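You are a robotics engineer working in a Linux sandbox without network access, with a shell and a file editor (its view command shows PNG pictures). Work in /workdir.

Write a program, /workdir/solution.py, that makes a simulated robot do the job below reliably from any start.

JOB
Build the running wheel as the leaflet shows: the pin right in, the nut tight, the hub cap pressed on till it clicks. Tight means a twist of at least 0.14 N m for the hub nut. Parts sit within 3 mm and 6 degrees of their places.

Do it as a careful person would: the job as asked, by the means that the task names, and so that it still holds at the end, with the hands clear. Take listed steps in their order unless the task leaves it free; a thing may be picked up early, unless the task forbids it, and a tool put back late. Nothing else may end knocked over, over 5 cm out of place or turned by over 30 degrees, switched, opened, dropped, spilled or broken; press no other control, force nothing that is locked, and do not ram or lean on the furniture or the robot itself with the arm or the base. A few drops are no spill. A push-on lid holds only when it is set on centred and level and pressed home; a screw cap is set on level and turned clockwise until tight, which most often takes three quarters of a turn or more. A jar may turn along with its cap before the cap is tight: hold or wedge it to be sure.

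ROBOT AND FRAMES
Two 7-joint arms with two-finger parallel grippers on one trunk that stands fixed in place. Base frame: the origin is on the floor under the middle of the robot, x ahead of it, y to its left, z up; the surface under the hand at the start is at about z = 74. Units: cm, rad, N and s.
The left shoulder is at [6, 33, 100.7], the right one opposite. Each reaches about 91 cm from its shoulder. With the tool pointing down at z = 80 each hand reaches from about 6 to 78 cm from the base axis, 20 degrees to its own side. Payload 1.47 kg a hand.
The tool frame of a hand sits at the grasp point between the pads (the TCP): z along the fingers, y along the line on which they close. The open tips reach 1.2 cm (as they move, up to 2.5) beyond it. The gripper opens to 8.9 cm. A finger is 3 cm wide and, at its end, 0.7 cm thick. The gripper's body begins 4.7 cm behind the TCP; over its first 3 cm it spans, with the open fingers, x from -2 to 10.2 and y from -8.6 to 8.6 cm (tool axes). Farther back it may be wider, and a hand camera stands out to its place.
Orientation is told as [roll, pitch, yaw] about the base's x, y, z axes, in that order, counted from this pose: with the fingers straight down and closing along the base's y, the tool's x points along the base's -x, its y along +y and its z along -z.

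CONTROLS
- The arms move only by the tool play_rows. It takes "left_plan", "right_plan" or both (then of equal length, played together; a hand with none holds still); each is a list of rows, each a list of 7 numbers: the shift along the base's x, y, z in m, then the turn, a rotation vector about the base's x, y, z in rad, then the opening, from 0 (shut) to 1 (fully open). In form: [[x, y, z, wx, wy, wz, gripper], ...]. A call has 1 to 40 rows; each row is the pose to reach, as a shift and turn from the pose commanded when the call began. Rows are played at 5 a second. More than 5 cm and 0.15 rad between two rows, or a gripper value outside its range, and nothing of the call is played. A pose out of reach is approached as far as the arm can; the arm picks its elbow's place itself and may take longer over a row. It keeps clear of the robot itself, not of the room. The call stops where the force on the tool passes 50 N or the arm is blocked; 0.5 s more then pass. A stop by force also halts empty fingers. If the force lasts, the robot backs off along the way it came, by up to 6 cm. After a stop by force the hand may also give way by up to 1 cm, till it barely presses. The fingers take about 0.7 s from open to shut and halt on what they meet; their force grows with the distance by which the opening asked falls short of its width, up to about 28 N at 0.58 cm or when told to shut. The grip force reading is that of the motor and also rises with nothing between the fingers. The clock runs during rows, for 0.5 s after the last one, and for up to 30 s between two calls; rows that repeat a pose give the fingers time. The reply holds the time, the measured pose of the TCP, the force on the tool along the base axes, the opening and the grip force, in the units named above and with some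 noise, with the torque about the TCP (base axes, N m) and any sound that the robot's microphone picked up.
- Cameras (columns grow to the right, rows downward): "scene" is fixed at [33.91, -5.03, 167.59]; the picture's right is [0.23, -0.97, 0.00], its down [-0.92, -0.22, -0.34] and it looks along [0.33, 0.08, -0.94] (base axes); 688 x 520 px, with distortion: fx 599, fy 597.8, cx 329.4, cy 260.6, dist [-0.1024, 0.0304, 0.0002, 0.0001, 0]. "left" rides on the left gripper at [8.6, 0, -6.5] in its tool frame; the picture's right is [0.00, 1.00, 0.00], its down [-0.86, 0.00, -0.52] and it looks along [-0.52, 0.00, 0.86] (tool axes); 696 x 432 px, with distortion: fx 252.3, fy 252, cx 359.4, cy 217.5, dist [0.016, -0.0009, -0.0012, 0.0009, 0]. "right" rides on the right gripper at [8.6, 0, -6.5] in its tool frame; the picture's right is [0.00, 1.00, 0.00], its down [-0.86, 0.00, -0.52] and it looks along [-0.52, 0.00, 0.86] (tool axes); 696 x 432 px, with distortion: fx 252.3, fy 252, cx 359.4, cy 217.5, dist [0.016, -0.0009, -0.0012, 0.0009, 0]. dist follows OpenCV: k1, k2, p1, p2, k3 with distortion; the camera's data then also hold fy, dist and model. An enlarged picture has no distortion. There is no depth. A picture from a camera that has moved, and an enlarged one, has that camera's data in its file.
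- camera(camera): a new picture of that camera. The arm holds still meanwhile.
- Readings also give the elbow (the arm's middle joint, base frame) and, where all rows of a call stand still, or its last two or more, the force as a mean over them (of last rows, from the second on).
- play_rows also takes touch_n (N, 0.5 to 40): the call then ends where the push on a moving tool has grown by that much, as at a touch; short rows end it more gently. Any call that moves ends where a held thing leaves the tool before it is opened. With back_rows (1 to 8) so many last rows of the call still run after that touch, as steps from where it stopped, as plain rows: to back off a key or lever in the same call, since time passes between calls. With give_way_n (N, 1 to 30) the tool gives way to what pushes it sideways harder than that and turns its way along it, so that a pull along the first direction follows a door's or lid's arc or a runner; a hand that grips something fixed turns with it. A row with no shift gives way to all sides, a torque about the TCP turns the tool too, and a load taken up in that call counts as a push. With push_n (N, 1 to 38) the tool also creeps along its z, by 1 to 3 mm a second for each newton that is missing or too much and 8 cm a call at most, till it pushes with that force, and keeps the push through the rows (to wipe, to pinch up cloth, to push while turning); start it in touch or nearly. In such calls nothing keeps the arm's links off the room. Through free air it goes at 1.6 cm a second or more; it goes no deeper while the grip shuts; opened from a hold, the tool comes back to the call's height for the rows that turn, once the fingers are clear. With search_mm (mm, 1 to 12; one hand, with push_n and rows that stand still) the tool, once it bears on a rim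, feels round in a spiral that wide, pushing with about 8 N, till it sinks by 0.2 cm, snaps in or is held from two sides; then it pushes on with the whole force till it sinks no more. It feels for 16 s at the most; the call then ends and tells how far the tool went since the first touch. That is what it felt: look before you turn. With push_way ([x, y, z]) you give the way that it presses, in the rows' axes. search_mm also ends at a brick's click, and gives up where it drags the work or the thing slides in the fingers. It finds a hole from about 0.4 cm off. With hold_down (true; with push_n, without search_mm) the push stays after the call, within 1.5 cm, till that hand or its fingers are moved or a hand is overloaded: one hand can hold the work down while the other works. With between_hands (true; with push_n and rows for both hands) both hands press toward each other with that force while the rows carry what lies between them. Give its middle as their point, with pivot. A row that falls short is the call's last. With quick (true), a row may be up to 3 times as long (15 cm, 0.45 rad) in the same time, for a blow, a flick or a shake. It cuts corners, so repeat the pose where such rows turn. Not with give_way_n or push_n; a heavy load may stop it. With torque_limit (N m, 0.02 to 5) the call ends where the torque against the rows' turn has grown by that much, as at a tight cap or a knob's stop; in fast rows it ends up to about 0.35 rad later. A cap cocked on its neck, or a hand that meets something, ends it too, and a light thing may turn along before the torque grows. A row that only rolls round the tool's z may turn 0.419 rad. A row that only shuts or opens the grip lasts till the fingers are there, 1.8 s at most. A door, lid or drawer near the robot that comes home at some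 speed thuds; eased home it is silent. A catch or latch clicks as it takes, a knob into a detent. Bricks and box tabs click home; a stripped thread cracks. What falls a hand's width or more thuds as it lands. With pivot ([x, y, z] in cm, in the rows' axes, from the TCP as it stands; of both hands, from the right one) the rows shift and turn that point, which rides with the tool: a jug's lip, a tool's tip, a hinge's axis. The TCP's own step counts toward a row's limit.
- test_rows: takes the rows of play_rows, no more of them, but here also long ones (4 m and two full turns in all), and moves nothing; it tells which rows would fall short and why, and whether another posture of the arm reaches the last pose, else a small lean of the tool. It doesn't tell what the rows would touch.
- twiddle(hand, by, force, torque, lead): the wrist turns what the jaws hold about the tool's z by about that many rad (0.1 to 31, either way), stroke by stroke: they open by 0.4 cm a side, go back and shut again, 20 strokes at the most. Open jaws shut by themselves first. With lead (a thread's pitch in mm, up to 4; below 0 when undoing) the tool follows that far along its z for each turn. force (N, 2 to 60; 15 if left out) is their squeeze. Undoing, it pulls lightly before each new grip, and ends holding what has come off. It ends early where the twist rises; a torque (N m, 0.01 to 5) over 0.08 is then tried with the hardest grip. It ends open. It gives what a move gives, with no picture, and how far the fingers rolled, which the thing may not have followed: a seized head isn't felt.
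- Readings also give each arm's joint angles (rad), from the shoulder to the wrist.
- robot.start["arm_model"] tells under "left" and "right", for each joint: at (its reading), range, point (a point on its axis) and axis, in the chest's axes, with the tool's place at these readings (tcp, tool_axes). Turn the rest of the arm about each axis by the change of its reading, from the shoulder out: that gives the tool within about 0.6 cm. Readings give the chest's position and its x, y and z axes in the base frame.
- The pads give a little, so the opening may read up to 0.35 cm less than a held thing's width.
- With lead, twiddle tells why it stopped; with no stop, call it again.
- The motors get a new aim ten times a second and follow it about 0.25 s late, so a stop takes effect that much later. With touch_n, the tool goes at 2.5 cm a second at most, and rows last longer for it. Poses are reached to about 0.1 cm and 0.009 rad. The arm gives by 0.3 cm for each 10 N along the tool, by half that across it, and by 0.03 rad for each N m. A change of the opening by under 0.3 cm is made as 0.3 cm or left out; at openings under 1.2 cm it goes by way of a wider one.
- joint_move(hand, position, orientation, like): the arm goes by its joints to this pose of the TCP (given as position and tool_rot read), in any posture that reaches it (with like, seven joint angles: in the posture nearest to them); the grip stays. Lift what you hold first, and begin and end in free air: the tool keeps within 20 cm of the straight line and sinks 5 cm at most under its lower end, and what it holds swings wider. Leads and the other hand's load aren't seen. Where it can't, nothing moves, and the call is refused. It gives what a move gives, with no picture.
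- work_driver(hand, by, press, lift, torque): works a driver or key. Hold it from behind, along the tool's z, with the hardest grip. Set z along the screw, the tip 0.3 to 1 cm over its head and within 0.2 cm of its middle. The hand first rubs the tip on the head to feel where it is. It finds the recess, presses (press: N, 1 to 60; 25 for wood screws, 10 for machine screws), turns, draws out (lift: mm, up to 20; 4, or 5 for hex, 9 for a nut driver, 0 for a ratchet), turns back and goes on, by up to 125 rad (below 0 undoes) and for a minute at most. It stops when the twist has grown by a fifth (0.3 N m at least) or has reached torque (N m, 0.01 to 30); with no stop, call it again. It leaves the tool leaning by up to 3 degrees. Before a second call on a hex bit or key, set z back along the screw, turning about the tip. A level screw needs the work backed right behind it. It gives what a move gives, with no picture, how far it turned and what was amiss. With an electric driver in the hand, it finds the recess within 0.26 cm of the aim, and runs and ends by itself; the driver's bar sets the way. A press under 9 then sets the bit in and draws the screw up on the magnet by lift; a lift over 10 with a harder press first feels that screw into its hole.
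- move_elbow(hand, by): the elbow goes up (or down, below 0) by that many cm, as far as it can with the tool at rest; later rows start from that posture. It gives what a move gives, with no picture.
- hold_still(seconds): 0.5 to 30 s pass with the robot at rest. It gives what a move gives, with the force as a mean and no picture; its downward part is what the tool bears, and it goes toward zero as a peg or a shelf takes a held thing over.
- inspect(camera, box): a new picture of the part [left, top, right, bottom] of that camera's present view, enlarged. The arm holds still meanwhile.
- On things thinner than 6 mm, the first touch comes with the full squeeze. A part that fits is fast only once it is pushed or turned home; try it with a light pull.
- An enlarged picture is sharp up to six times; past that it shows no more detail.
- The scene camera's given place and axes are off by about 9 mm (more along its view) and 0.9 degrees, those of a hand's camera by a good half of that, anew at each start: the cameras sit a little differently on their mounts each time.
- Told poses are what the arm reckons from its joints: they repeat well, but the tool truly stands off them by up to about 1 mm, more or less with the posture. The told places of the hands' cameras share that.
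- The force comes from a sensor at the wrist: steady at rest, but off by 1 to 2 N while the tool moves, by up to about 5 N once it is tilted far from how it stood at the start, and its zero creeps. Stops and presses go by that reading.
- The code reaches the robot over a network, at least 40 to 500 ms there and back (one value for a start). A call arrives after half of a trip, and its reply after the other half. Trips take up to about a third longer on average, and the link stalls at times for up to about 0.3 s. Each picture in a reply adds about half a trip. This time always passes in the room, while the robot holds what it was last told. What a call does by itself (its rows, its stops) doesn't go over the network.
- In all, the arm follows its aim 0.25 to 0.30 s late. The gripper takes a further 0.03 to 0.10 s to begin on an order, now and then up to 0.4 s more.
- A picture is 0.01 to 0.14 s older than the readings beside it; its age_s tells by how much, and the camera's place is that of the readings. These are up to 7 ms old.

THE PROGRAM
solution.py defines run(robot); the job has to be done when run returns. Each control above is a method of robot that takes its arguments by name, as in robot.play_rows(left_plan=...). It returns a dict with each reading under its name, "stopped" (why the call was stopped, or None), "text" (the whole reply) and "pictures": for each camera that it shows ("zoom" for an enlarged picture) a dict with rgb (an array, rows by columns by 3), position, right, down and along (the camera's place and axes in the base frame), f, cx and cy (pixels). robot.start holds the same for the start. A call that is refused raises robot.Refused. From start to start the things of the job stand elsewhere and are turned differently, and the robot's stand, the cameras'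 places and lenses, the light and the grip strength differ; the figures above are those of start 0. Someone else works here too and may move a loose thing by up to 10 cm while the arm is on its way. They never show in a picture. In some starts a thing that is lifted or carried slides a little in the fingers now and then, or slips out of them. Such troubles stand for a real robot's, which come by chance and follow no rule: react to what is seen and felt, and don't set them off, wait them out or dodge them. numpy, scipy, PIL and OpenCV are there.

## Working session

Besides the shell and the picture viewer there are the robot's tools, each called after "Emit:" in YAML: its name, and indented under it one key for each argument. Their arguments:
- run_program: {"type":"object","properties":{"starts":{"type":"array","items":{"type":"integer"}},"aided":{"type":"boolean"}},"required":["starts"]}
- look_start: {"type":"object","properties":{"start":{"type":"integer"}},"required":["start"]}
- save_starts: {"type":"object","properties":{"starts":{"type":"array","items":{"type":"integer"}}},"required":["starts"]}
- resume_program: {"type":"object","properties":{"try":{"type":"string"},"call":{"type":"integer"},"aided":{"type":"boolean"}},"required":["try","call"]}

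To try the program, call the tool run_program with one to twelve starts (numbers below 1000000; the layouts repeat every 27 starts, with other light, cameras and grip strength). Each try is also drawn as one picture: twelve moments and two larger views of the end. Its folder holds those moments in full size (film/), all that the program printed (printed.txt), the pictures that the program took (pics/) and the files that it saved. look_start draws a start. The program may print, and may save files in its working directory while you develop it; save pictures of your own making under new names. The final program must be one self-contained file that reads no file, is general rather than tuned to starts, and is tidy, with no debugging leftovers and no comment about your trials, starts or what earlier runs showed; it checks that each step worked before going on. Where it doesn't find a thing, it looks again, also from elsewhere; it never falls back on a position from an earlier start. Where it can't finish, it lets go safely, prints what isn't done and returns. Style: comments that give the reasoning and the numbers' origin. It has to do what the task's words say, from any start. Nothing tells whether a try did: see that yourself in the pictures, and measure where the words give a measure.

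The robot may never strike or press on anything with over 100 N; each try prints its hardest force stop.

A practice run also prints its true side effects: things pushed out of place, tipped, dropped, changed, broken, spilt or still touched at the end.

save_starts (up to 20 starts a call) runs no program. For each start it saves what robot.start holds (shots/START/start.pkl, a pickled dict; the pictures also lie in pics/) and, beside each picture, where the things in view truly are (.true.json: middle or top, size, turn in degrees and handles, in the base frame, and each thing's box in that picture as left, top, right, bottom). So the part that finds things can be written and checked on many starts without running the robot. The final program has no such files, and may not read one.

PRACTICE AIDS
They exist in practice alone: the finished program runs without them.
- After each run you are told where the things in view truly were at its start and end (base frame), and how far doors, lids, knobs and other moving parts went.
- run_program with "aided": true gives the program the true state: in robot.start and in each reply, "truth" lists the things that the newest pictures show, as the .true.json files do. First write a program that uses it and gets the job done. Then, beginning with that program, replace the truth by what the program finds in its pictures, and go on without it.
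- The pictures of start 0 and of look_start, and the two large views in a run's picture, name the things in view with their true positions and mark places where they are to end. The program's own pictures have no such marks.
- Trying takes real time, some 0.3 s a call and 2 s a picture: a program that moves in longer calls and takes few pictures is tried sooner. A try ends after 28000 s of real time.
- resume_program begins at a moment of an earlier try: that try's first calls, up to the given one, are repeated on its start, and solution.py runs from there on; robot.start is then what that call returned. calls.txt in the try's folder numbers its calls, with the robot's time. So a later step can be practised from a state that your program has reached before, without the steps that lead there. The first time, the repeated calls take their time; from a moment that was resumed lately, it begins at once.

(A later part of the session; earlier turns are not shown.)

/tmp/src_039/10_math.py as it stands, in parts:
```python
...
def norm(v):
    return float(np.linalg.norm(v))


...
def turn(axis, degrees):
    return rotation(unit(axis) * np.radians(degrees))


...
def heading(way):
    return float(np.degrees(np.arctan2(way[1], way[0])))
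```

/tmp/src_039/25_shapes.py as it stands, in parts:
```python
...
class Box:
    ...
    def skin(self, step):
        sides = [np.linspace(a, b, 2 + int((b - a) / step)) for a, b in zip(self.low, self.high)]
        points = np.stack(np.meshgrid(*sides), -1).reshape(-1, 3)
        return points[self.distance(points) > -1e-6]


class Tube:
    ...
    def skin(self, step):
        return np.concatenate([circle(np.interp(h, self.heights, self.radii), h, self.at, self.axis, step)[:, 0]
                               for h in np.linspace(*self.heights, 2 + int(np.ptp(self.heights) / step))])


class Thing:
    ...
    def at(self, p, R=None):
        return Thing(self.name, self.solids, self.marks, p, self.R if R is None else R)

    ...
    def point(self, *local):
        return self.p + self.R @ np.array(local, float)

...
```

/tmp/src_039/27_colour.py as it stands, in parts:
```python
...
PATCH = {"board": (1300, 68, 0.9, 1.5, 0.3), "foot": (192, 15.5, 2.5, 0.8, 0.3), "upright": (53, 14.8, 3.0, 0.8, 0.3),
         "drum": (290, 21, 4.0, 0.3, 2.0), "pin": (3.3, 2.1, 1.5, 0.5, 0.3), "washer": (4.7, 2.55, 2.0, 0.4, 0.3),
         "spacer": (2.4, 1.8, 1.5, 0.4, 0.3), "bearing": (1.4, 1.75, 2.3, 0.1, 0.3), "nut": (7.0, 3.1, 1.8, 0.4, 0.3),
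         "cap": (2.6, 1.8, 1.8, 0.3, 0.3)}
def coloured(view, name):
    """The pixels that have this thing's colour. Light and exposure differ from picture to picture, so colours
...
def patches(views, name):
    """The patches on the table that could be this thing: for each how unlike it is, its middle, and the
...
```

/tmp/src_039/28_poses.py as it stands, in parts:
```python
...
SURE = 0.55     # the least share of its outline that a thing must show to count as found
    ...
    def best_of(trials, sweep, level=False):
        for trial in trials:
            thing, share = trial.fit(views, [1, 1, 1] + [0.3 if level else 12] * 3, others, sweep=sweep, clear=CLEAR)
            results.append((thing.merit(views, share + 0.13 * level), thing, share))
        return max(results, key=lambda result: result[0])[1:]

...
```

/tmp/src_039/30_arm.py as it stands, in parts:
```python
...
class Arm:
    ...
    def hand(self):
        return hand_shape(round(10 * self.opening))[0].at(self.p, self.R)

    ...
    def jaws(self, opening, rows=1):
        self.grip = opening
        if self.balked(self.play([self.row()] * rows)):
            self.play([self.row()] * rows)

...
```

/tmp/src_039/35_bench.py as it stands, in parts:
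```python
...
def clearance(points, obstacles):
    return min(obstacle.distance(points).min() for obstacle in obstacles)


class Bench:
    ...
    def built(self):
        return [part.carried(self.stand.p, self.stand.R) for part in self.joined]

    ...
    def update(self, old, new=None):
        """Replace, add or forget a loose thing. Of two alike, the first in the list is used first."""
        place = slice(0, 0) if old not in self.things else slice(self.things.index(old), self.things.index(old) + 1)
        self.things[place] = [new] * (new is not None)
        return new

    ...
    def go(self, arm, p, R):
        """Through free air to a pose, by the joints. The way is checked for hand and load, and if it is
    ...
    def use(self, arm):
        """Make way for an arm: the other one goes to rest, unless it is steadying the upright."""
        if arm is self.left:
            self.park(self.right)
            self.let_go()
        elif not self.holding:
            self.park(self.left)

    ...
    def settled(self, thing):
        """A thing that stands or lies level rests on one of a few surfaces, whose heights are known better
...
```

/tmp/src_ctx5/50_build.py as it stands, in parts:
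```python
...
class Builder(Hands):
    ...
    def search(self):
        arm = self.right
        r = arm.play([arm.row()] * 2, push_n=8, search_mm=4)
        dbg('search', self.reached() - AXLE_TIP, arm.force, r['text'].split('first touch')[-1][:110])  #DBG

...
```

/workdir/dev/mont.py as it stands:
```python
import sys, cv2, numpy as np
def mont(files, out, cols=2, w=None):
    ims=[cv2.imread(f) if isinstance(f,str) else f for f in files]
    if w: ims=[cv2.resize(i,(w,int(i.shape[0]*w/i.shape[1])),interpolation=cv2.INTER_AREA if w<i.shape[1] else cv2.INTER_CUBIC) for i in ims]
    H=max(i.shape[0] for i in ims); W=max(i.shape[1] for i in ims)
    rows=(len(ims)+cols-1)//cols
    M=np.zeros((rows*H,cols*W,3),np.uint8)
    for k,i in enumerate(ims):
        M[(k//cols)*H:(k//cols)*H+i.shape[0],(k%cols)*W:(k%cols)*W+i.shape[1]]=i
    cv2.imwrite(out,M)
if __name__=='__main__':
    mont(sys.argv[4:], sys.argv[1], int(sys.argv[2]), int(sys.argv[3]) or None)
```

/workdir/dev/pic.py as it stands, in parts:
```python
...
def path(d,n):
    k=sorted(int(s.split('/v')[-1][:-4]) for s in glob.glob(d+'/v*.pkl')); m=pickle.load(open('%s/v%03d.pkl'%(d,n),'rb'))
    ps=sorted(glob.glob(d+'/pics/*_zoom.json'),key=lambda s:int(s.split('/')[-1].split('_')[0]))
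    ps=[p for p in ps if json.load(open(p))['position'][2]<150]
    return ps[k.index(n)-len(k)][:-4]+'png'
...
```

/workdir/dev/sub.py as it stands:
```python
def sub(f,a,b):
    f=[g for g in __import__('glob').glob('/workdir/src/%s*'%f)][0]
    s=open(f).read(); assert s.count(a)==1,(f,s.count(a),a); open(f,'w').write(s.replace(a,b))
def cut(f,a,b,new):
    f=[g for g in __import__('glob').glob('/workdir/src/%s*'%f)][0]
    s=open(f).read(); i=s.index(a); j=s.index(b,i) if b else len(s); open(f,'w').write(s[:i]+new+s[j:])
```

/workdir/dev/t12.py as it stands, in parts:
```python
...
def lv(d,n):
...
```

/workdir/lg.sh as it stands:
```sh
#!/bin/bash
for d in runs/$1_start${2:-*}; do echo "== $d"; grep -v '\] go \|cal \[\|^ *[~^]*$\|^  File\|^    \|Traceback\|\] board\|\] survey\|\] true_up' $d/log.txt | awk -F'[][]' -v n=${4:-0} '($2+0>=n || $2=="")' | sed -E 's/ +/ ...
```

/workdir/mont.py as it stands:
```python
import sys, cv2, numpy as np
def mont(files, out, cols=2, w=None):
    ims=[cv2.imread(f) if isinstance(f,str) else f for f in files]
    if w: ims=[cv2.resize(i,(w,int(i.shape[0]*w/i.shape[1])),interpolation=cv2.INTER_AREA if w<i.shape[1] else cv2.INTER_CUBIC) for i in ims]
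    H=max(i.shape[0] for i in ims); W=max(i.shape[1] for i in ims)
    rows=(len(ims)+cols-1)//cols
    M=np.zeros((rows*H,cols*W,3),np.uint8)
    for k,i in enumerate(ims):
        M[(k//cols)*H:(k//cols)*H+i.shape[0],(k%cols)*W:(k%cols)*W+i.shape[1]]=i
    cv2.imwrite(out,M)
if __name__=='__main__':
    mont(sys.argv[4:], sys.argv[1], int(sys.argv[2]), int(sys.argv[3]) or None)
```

```bash
cd /workdir; cat dev/pic.py; ls runs/039_start5426/v4[5-9]*.pkl runs/039_start2713/v7[6-9]*.pkl | tr '\n' ' '; grep -n "^\[4[5-9][0-9]\]" runs/039_start5426/log.txt | head -30 | cut -c1-120
```

```text
# pic.py dir cols width n... : the program's zoom pictures by call number
import sys,glob,json,cv2,numpy as np,pickle
sys.path.insert(0,'/workdir')
from mont import mont
def path(d,n):
    k=sorted(int(s.split('/v')[-1][:-4]) for s in glob.glob(d+'/v*.pkl')); m=pickle.load(open('%s/v%03d.pkl'%(d,n),'rb'))
    ps=sorted(glob.glob(d+'/pics/*_zoom.json'),key=lambda s:int(s.split('/')[-1].split('_')[0]))
    ps=[p for p in ps if json.load(open(p))['position'][2]<150]
    return ps[k.index(n)-len(k)][:-4]+'png'
if __name__=='__main__':
    fs=[]
    for a in sys.argv[3:]:
        r,s,n=a.split(':'); fs.append(path('/workdir/runs/%s_start%s'%(r,s),int(n)))
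    mont(fs,'/workdir/v/a.png',int(sys.argv[1]),int(sys.argv[2]))
runs/039_start2713/v769.pkl runs/039_start2713/v772.pkl runs/039_start2713/v780.pkl runs/039_start2713/v783.pkl runs/039_start2713/v791.pkl runs/039_start2713/v794.pkl runs/039_start2713/v798.pkl runs/039_start5426/v452.pkl runs/039_start5426/v455.pkl runs/039_start5426/v458.pkl runs/039_start5426/v461.pkl runs/039_start5426/v464.pkl runs/039_start5426/v472.pkl runs/039_start5426/v475.pkl runs/039_start5426/v483.pkl runs/039_start5426/v486.pkl runs/039_start5426/v490.pkl runs/039_start5426/v493.pkl 202:[452] go right [ 63.17 -11.39  91.49] 0 2.00
203:[455] examine bearing [ 63.42 -12.13  75.52] tilt 0.0 yaw 0.0 share 0.01 err [ 2.92 11.57 -0.48] (true tilt 90 yaw -
204:[455] go right [ 58.34 -13.18 101.32] 0 2.00
205:[458] go right [ 41.41 -17.93 103.02] 0 2.00
206:[461] go right [ 66.19 -17.13 103.02] 0 2.00
207:[464] go right [ 42. -20. 103.] 0 2.00
208:[468] go left [ 40.  42. 103.] 0 0.43
209:[469] go left [ 41.65  27.8  102.63] 0 2.00
210:[472] go left [ 66.54  27.45 102.63] 0 2.00
211:[475] go left [ 40.  42. 103.] 0 2.00
212:[480] go right [ 37.48 -19.56 101.61] 0 2.00
213:[483] go right [ 58.25 -19.17  99.49] 0 2.00
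214:[486] go right [ 42. -20. 103.] 0 2.00
215:[487] go left [ 37.51  28.5  101.28] 0 2.00
216:[490] go left [58.5  28.31 99.23] 0 2.00
217:[493] go left [ 40.  42. 103.] 0 2.00
218:[498] TROUBLE the bearing was not found
219:[498] go right [ 41.41 -17.93 103.02] 0 2.00
```

```bash
cd /workdir; rm -f v/a.png; python3 dev/pic.py 2 696 039:5426:458 039:5426:464 039:5426:486 039:2713:772 039:2713:783 039:2713:769; cat dev/lib.py | head -60
```

```text
import glob as _g
exec(''.join(open(f).read() for f in sorted(_g.glob('/workdir/src/*.py')))+open('/workdir/dev/dbg.py').read())
DBG['echo']=True
from mont import mont
class Fake(Arm):
    def __init__(s,vs,side): s.vs=list(vs); s.side=side; s.camera_at,s.camera_axes=CAMERA_AT,CAMERA_AXES
    def enlarge(s,box): return s.vs.pop(0)
def dataset(st):
    d='runs/020_start%d'%st; arms={}; DBG['echo']=False
    for side,ns in (('right',(4,5)),('left',(7,8))):
        arms[side]=a=Fake([load_view(d,n) for n in ns],side); a.calibrate()
    DBG['echo']=True
    meta,T=pickle.load(open(d+'/meta.pkl','rb')); out=[]
    for n,name,t in meta:
        v=load_view(d,n); v.C,v.R=arms[v.m['side']].eye(v.m['p'],v.m['R']); out.append((v,name,t))
    return out,T
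exec(open('/workdir/dev/e5.py').read())
def offline(path):
    class Rb: Refused=KeyError
    r=Rb(); r.start=pickle.load(open('/workdir/shots/0/start.pkl','rb')); b=restore(r,path); DBG['rob']=None
    for a in b.left,b.right: put(a,*b.rest_pose(a)); a.opening=a.grip
    return b
def put(a,p,R): a.p,a.R=np.array(p,float),R; a.q=a.posture(a.p,R)
```

View /workdir/v/a.png

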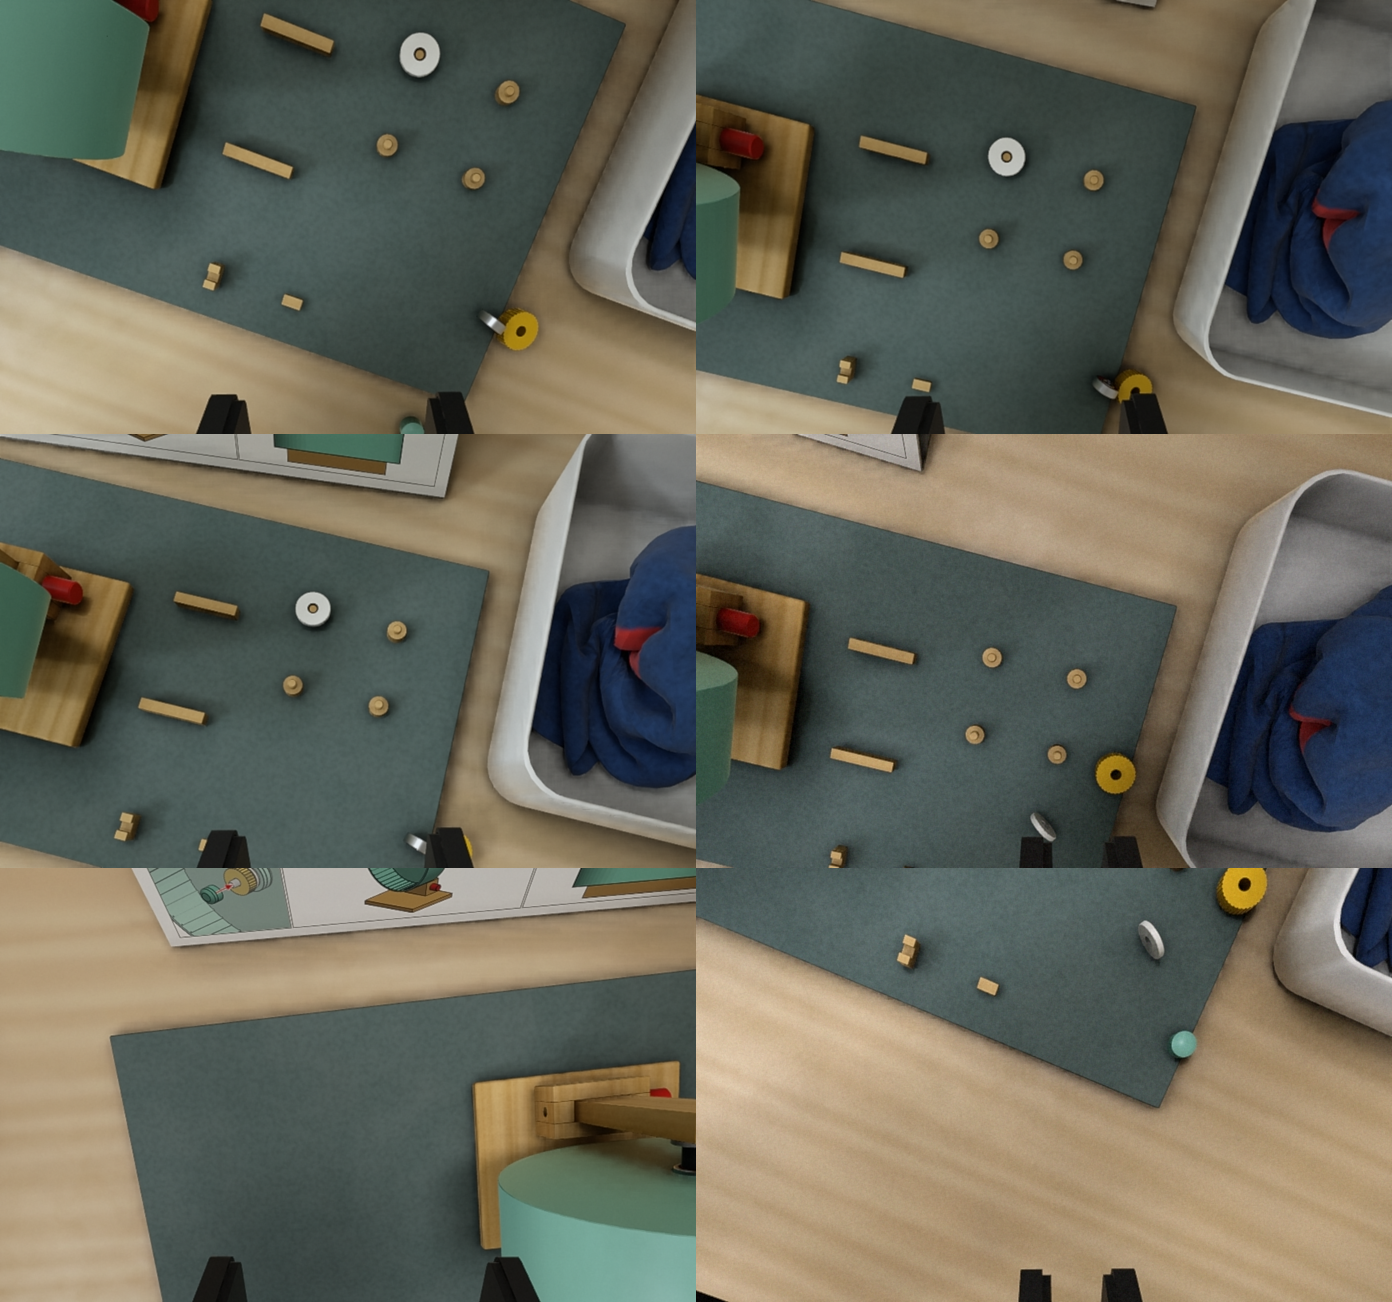

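```bash
cd /workdir; ./lg.sh 039 2712 150 400 | head -22; python3 - <<'E'
import glob,re,numpy as np,collections
T=collections.defaultdict(list);F=[]
for f in glob.glob('runs/039*/log.txt')+glob.glob('runs/038*/log.txt')+glob.glob('runs/037*/log.txt'):
    for l in open(f):
        m=re.search(r'examine (\w+) \[.*share ([\d.]+) err \[(.*?)\]',l)
        if m:
            e=np.linalg.norm([float(x) for x in m[3].split()]); s=float(m[2])
            if e<0.8: T[m[1]].append(s)
            elif s>.5 and '039' in f: F.append((f[5:18],l.split()[0],m[1],s,round(e,1)))
for k,v in T.items(): print(k,len(v),np.percentile(v,[0,2,10,50]).round(2))
print(F)
E
```

```text
== runs/039_start2712
[401] load drum [-0.04 -0.02 3.13] moved [-0.05 -0.02 0.06] turned [ 0.29 0.08 -0. ] share 0.92 op 3.40 n 1
[403] FORCED DROP drum [54.7 14.84 88.36]
[407] T wheel drum [54.6, 14.9, 85.2] -88.00 93
[407] TROUBLE forced drop
[414] refused 0.96
[415] refused 0.91
[415] refused 1.05
[416] refused 1.05
[417] refused 1.04
[419] refused 1.04
[420] refused 1.18
[422] refused 1.17
[425] examine drum [50.44 15.58 84.01] tilt 80.4 yaw -0.9 share 0.55 err [ 0. 0.03 -0.18] (99 yaw -85.0)
[430] nudge drum [-0.97 -0.26 0. ] 25 180 0.30
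[446] examine drum [50.72 17.07 84.28] tilt 89.9 yaw 11.7 share 0.82 err [-0.04 -0. -0.12] (90 yaw -78.0)
[447] nudge drum [-0. -1. 0.] 45 90 -0.30
[463] examine drum [50.91 15.78 84.27] tilt 90.0 yaw 14.3 share 0.88 err [-0.08 -0.06 -0.13] (90 yaw -76.0)
[464] nudge drum [-0. -1. 0.] 45 90 -0.30
[481] examine drum [50.63 15.84 84.32] tilt 89.9 yaw 15.4 share 0.90 err [-0.08 -0.03 -0.08] (90 yaw -75.0)
[482] nudge drum [-0.97 -0.26 0. ] 25 180 -0.30
[496] examine drum [50.7 15.42 84.45] tilt 89.9 yaw 14.5 share 0.79 err [-0.09 -0. 0.05] (90 yaw -76.0)
foot 59 [0.61 0.64 0.65 0.74]
upright 51 [0.45 0.49 0.77 0.84]
pin 74 [0.59 0.6  0.63 0.76]
washer 134 [0.53 0.74 0.86 0.92]
spacer 74 [0.72 0.81 0.85 0.93]
bearing 65 [0.6  0.76 0.82 0.91]
drum 93 [0.47 0.49 0.54 0.9 ]
nut 61 [0.59 0.71 0.73 0.8 ]
cap 35 [0.58 0.63 0.79 0.96]
[('039_start2720', '[676]', 'cap', 0.88, np.float64(1.0)), ('039_start2713', '[229]', 'washer', 0.59, np.float64(17.8)), ('039_start2713', '[266]', 'washer', 0.61, np.float64(17.9)), ('039_start2713', '[274]', 'washer', 0.53, np.float64(18.9))]
```

```bash
cd /workdir; rm -f v/a.png; ls runs/039_start2712/v4[0-9]*.pkl | sed 's/.*v//' | tr '\n' ' '; ls runs/039_start2712/film | head -20; cp runs/039_start2712/film.png v/a.png
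```

```text
401.pkl 414.pkl 425.pkl 443.pkl 446.pkl 460.pkl 463.pkl 478.pkl 481.pkl 493.pkl 496.pkl 00_0s.png
01_38s.png
02_74s.png
03_109s.png
04_158s.png
05_225s.png
06_337s.png
07_471s.png
08_631s.png
09_765s.png
10_898s.png
11_1010s.png
```

View /workdir/v/a.png

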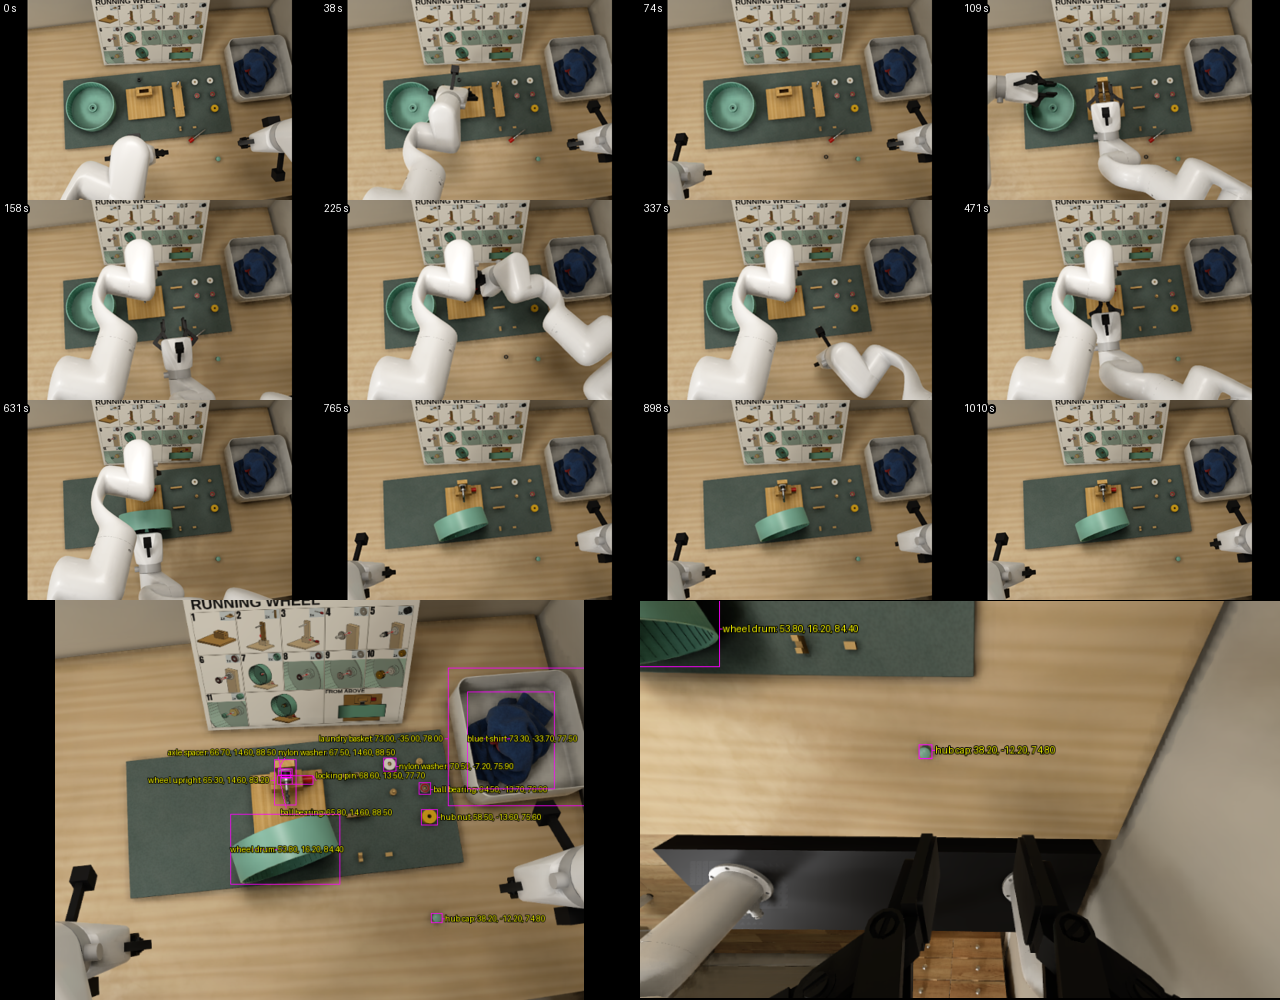

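```bash
cd /workdir; cat dev/t15.py; rm -f v/a.png; python3 - <<'E'
from mont import mont
mont(['runs/039_start2712/f%d.jpg'%n for n in (414,425,443,446)],'v/a.png',2,600)
E
```

```text
# re-run examine's fit offline: run:start:n:name[:x,y,z,yaw]
import sys; sys.path.insert(0,'/workdir/dev'); sys.path.insert(0,'/workdir')
from t13 import *
def redo(d,n,name,show=None):
    ns=nums(d); i=ns.index(n); vs=[lv(d,k) for k in ns[i-1:i+1]]
    middle=crossing([(v.C,v.ray(np.array(v.rgb.shape[1::-1])/2)) for v in vs[:1]]+[(v.C,v.ray(np.array(v.rgb.shape[1::-1])/2)) for v in vs[1:]])
    sh=SH[name]
    if name in('upright','drum'):
        ps=sorted(patches(vs,name),key=lambda p:p[0]); 
        guess=rough_pose(sh,ps[0][1],ps[0][2]) if ps else rough_pose(sh,middle,X); middle=close_up(guess)[0]
    else:
        guess=sh.at(middle); rays=[]
        for v in vs:
            near=[p for _,p,_ in patches([v],name) if norm((p-middle)[:2])<3]
            if near: middle=min(near,key=lambda p:norm(p-middle)); rays.append((v.C,unit(middle-v.C)))
        middle=crossing(rays) if len(rays)==2 else middle
    t0=time.time(); th,share=fit_loose(guess,middle,vs,[])
    if show is not None:
        for v,im in dbg_draw([(v,None,th.outline(v)) for v in vs[:1]]).items(): show.append('v/k%d.png'%len(show)); cv2.imwrite(show[-1],im)
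    return th,share,time.time()-t0
if __name__=='__main__':
    show=[]
    for a in sys.argv[1:]:
        r,s,n,name=a.split(':'); th,share,dt=redo('runs/%s_start%s'%(r,s),int(n),name,show)
        print(a,close_up(th)[0],'z',th.R[:,2],'x',th.R[:,0],'share %.2f %.0fs'%(share,dt))
    mont(show,'v/a.png',4,400)
```

View /workdir/v/a.png

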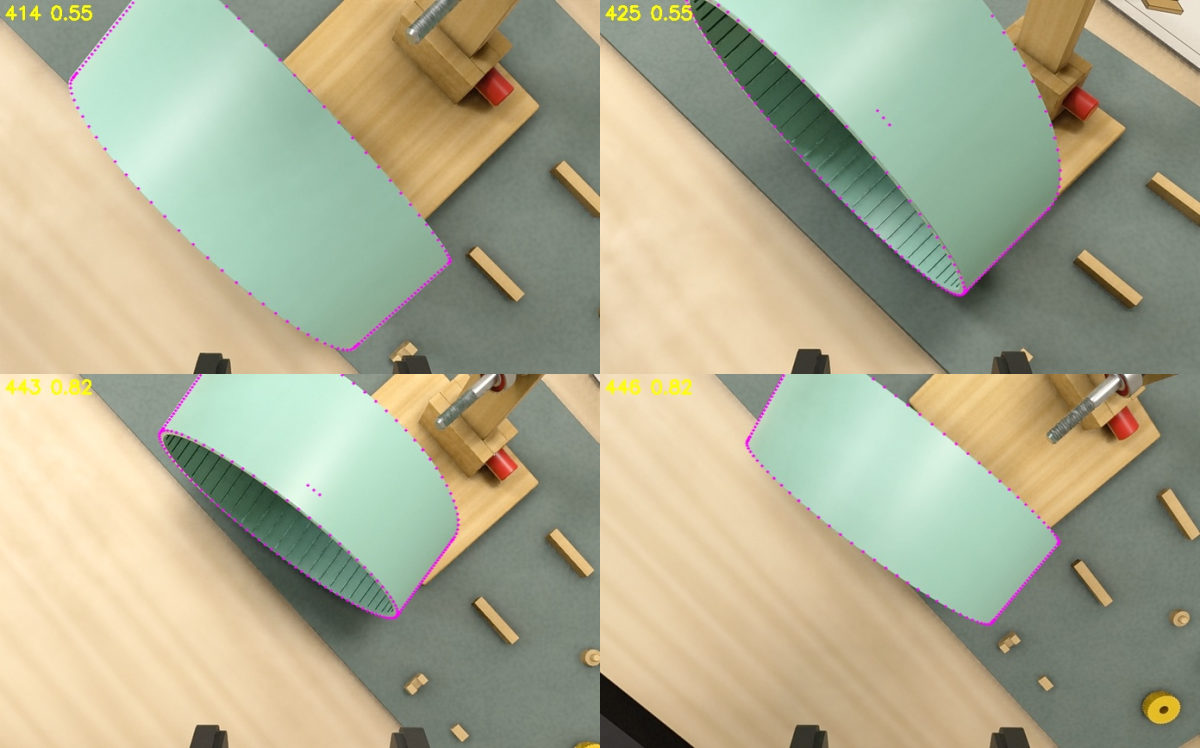

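```bash
cd /workdir; head -30 dev/t13.py | cut -c1-200; python3 - <<'E'
import sys; sys.path.insert(0,'dev')
from sub import sub
sub('28','''        # After a fall it may stand on its tread, with the same silhouette either way round.
        for _, p, way in patches(views[:1], "drum"):
            turns = [turn(Z, heading(way) + yaw) @ turn(Y, tilt) for yaw in (83, 90, 97) for tilt in (82, 90, 98)]
            thing, _ = best_of([guess.at(p + 6.3 * Z - 3.1 * R[:, 2], R) for R in turns], [5, 5, 0.7])
            thing, share = best_of([thing.at(thing.point(0, 0, 6.2), thing.R @ turn(X, 180))], None)
''','''        # After a fall it may stand on its tread. It then still faces the robot, as it did in the hand.
        for _, p, way in patches(views[:1], "drum"):
            turns = [turn(Z, heading(way) % 180 + yaw) @ turn(Y, tilt) for yaw in (83, 90, 97) for tilt in (82, 90, 98)]
            thing, share = best_of([guess.at(p + 6.3 * Z - 3.1 * R[:, 2], R) for R in turns], [5, 5, 0.7])
''')
sub('40','for k in (0, 0.2, 0.5)):','for k in (0, 0.2, 0.5, 1)):')
sub('40','''        self.use(arm)
        arm.jaws(opening)
        self.go(arm, p - 7''','''        self.missed.append((p, R))      # till it has proved good
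        self.use(arm)
        arm.jaws(opening)
        self.go(arm, p - 7''')
sub('40','''        self.update(thing, seen)
        self.missed.append((p, R))      # till it has proved good
''','''        self.update(thing, seen)
''')
sub('35','''        return self.settled(thing) if share > SURE else None
''','''        doubtful = clearance(thing.skin(), self.fixed[3:]) < 0      # the leaflet's drawings can mimic a part
        return self.settled(thing) if share > SURE + 0.2 * doubtful else None
''')
sub('27','''         "cap": (2.6, 1.8, 1.8, 0.3, 0.3)}''','''         "cap": (2.6, 1.8, 1.8, 0.3, 0.3), "rim": (1.5, 2.3, 2.3, 0.3, 0.5)}''')
sub('27','''    if name == "washer":                                            # white
''','''    if name == "rim":                                               # white or steel, in any light
        return (g > 1.15) & (b > 0.95 * g) & (r > 1.04 * g) & (r < 1.5 * g)
    if name == "washer":                                            # white
''')
E
cat > dev/t17.py <<'E'
import sys; sys.path.insert(0,'/workdir/dev'); sys.path.insert(0,'/workdir')
from t13 import *
show=[]
for a in sys.argv[1:]:
    r,s,n=a.split(':'); v=lv('runs/%s_start%s'%(r,s),int(n)); ps=sorted(patches([v],'rim'),key=lambda p:p[0])
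    print(a,[(round(u,2),p.round(1).tolist()[:2]) for u,p,w in ps])
    im=v.rgb[...,::-1].astype(np.uint8).copy(); im[coloured(v,'rim')]=(255,0,255); show.append('v/k%d.png'%len(show)); cv2.imwrite(show[-1],im)
mont(show,'v/a.png',3,450)
E
rm -f v/a.png; python3 dev/t17.py 039:5426:458 039:5426:461 039:5426:464 039:5426:483 039:5426:486 039:2713:772 039:2713:769 039:2713:791 039:2713:794
```

```text
import sys; sys.path.insert(0,'/workdir/dev'); sys.path.insert(0,'/workdir')
from t12 import *
import multiprocessing as mp
SH={t.name:t for t in [WASHER,SPACER,BEARING,NUT,CAP,PIN,DRUM,UPRIGHT,FOOT]}
def events(d):
    ns=nums(d)
    for l in open(d+'/log.txt'):
        m=re.match(r'\[(\d+)\] (examine|above|steady|stand) (\w+) \[([^\]]*)\] tilt (\S+) yaw (\S+) share (\S+) err \[([^\]]*)\]',l)
        if not m: continue
        n,kind,name=int(m[1]),m[2],m[3]; p=np.array(m[4].split(),float); tilt,yaw,share=float(m[5]),float(m[6]),float(m[7]); err=norm(np.array(m[8].split(),float))
        if n not in ns: continue
        R=turn(Z,yaw)@turn(Y,tilt) if tilt>10 else turn(Z,yaw)
        i=ns.index(n); yield n,kind,SH[name].at(p,R),ns[i-(kind in('examine','stand')):i+1],share,err
def grain(v):
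    t=v.tones[::3,::3]; return None
def one(d):
    out=[]; rng=np.random.default_rng(0)
    for n,kind,th,ns,share,err in events(d):
        try: vs=[lv(d,k) for k in ns]
        except KeyError: continue
        th,s=th.fit(vs,[.1,.1,.1,2,2,2],reaches=(4,3)); P=[];G=[];col=[]
        for v in vs:
            uv=rng.uniform([10,10],[680,420],(1500,2)); nn=unit(rng.normal(size=(1500,2))); g=nearest_edges(v.tones,uv,nn,3)[1]; g=np.percentile(g[g>0],35)
            uv,nn=normals(v,th.outline(v)); f,p=nearest_edges(v.tones,uv,nn,3); near=max(1.5,.045*v.scale(th.p)); ok=(np.linalg.norm(f-uv,axis=1)<near)
            P.append((p*ok/g)[v.shows(uv)]); G.append(g)
            t2=th if th.name!='pin' else Thing('',th.solids[:1],p=th.p,R=th.R)
            uv=v.pixel(t2.skin(.25 if th.name not in('drum','foot','upright') else 1)); uv=uv[v.shows(uv)]
            col.append(coloured(v,th.name)[uv[:,1].astype(int),uv[:,0].astype(int)].mean() if len(uv) else 0)
        P=np.concatenate(P)
        if len(P): out.append((d,n,kind,th.name,share,s,err,(P>2).mean(),(P>3).mean(),(P>4).mean(),min(col),max(col)))
039:5426:458 []
039:5426:461 [(np.float64(1.11), [60.6, -23.8])]
039:5426:464 []
039:5426:483 [(np.float64(0.67), [25.0, 1.7])]
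039:5426:486 []
039:2713:772 [(np.float64(0.5), [58.7, -18.9])]
039:2713:769 [(np.float64(0.35), [59.1, -19.1])]
039:2713:791 [(np.float64(1.08), [58.7, -19.1])]
039:2713:794 []
```

View /workdir/v/a.png

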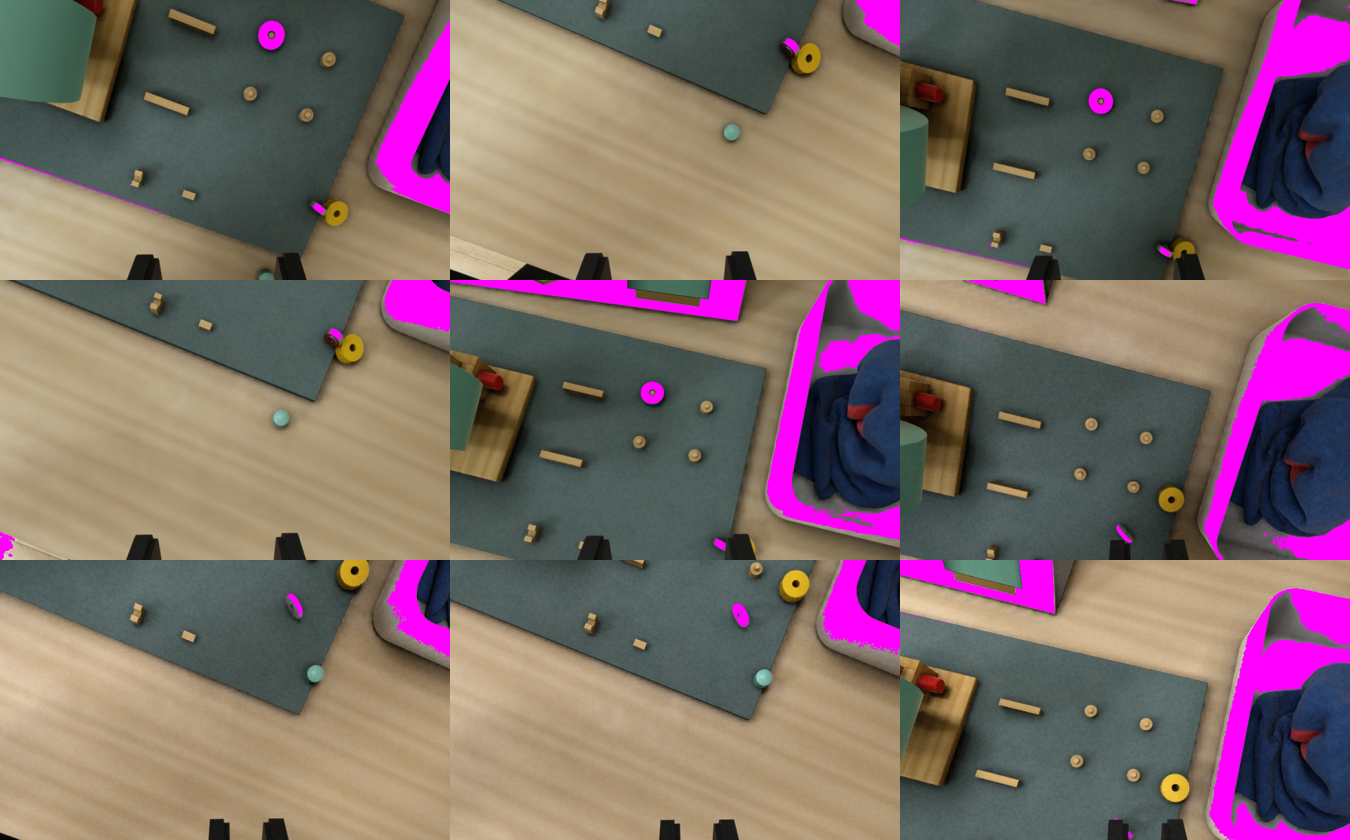

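```bash
cd /workdir; python3 - <<'E'
import sys; sys.path.insert(0,'dev')
from sub import sub
sub('27','''"rim": (1.5, 2.3, 2.3, 0.3, 0.5)}''','''"washer rim": (1.9, 2.5, 1.8, 0.2, 0.5), "bearing rim": (0.9, 1.5, 1.8, 0.3, 0.5)}''')
sub('27','''    if name == "rim":                                               # white''','''    if name.endswith("rim"):                                        # white''')
sub('35','''        seen = [patch for group in ([views] if big else [[view] for view in views]) for patch in patches(group, shape.name)]
        taken, found = self.fixed[3:] + self.things + self.built(), []
        for _, p, way in sorted(seen, key=lambda patch: patch[0]):
''','''        groups = [views] if big else [[view] for view in views]
        looks = [shape.name, shape.name + " rim"]       # a flat ring that has rolled away may still stand on its edge
        seen = [(k + unlike / 2, p, way) for k, look in enumerate(looks) if look in PATCH
                for group in groups for unlike, p, way in patches(group, look)]
        taken, found = self.fixed[3:] + self.things + self.built(), []
        for _, p, way in sorted(seen, key=lambda patch: patch[0]):
''')
E
sed -i "s/'rim'/sys.argv[1]/g; s/for a in sys.argv\[1:\]/for a in sys.argv[2:]/" dev/t17.py
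python3 dev/t17.py "bearing rim" 039:5426:458 039:5426:461 039:5426:464 039:5426:483 039:5426:486;  python3 dev/t17.py "washer rim" 039:2713:772 039:2713:769 039:2713:791 039:2713:794; python3 dev/t15.py 039:2712:425:drum 039:2712:446:drum 039:2712:463:drum; ls runs/039_start{5426,2713,2712,5418}/s*.pkl | tr '\n' ' '; grep -n "SAVED" runs/039_start{5426,2713,2712,5418}/log.txt | grep -v s_ | sed 's/.*start//; s/log.txt:[0-9]*://' | tr '\n' ' '
```

```text
039:5426:458 [(np.float64(0.11), [60.3, -24.0])]
039:5426:461 [(np.float64(0.37), [60.8, -23.9])]
039:5426:464 [(np.float64(0.05), [60.1, -23.9])]
039:5426:483 [(np.float64(0.04), [61.0, -23.9])]
039:5426:486 [(np.float64(0.5), [60.5, -23.6])]
039:2713:772 [(np.float64(0.56), [58.6, -18.9])]
039:2713:769 [(np.float64(0.43), [59.3, -19.1])]
039:2713:791 [(np.float64(0.79), [59.0, -19.1])]
039:2713:794 []
039:2712:425:drum [53.58 15.55 84.58] z [-0.99  0.01 -0.16] x [ 0.16 -0.07 -0.98] share 0.50 9s
039:2712:446:drum [53.84 17.71 84.32] z [-0.98 -0.2   0.  ] x [ 0.04 -0.18 -0.98] share 0.68 10s
039:2712:463:drum [54.02 16.57 84.28] z [-0.97 -0.25  0.  ] x [-0.01  0.04 -1.  ] share 0.90 9s
runs/039_start2712/s1.pkl runs/039_start2712/s2.pkl runs/039_start2712/s3.pkl runs/039_start2712/s4.pkl runs/039_start2712/s5.pkl runs/039_start2712/s_bearing5.pkl runs/039_start2712/s_spacer4.pkl runs/039_start2712/s_washer3.pkl runs/039_start2713/s1.pkl runs/039_start2713/s2.pkl runs/039_start2713/s3.pkl runs/039_start2713/s4.pkl runs/039_start2713/s5.pkl runs/039_start2713/s6.pkl runs/039_start2713/s7.pkl runs/039_start2713/s_bearing5.pkl runs/039_start2713/s_bearing7.pkl runs/039_start2713/s_drum6.pkl runs/039_start2713/s_spacer4.pkl runs/039_start2713/s_washer3.pkl runs/039_start5418/s1.pkl runs/039_start5418/s2.pkl runs/039_start5418/s3.pkl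 runs/039_start5418/s4.pkl runs/039_start5418/s5.pkl runs/039_start5418/s6.pkl runs/039_start5418/s7.pkl runs/039_start5418/s8.pkl runs/039_start5418/s_bearing5.pkl runs/039_start5418/s_bearing7.pkl runs/039_start5418/s_drum6.pkl runs/039_start5418/s_spacer4.pkl runs/039_start5418/s_washer3.pkl runs/039_start5418/s_washer8.pkl runs/039_start5426/s1.pkl runs/039_start5426/s2.pkl runs/039_start5426/s3.pkl runs/039_start5426/s4.pkl runs/039_start5426/s5.pkl runs/039_start5426/s6.pkl runs/039_start5426/s_bearing5.pkl runs/039_start5426/s_drum6.pkl runs/039_start5426/s_spacer4.pkl runs/039_start5426/s_washer3.pkl 5426/[73] SAVED s1 5426/[144] SAVED s2 5426/[187] SAVED s3 5426/[258] SAVED s4 5426/[321] SAVED s5 5426/[423] SAVED s6 2713/[73] SAVED s1 2713/[163] SAVED s2 2713/[388] SAVED s3 2713/[500] SAVED s4 2713/[565] SAVED s5 2713/[666] SAVED s6 2713/[766] SAVED s7 2712/[94] SAVED s1 2712/[167] SAVED s2 2712/[210] SAVED s3 2712/[251] SAVED s4 2712/[320] SAVED s5 5418/[98] SAVED s1 5418/[183] SAVED s2 5418/[225] SAVED s3 5418/[267] SAVED s4 5418/[315] SAVED s5 5418/[463] SAVED s6 5418/[523] SAVED s7 5418/[588] SAVED s8 
```

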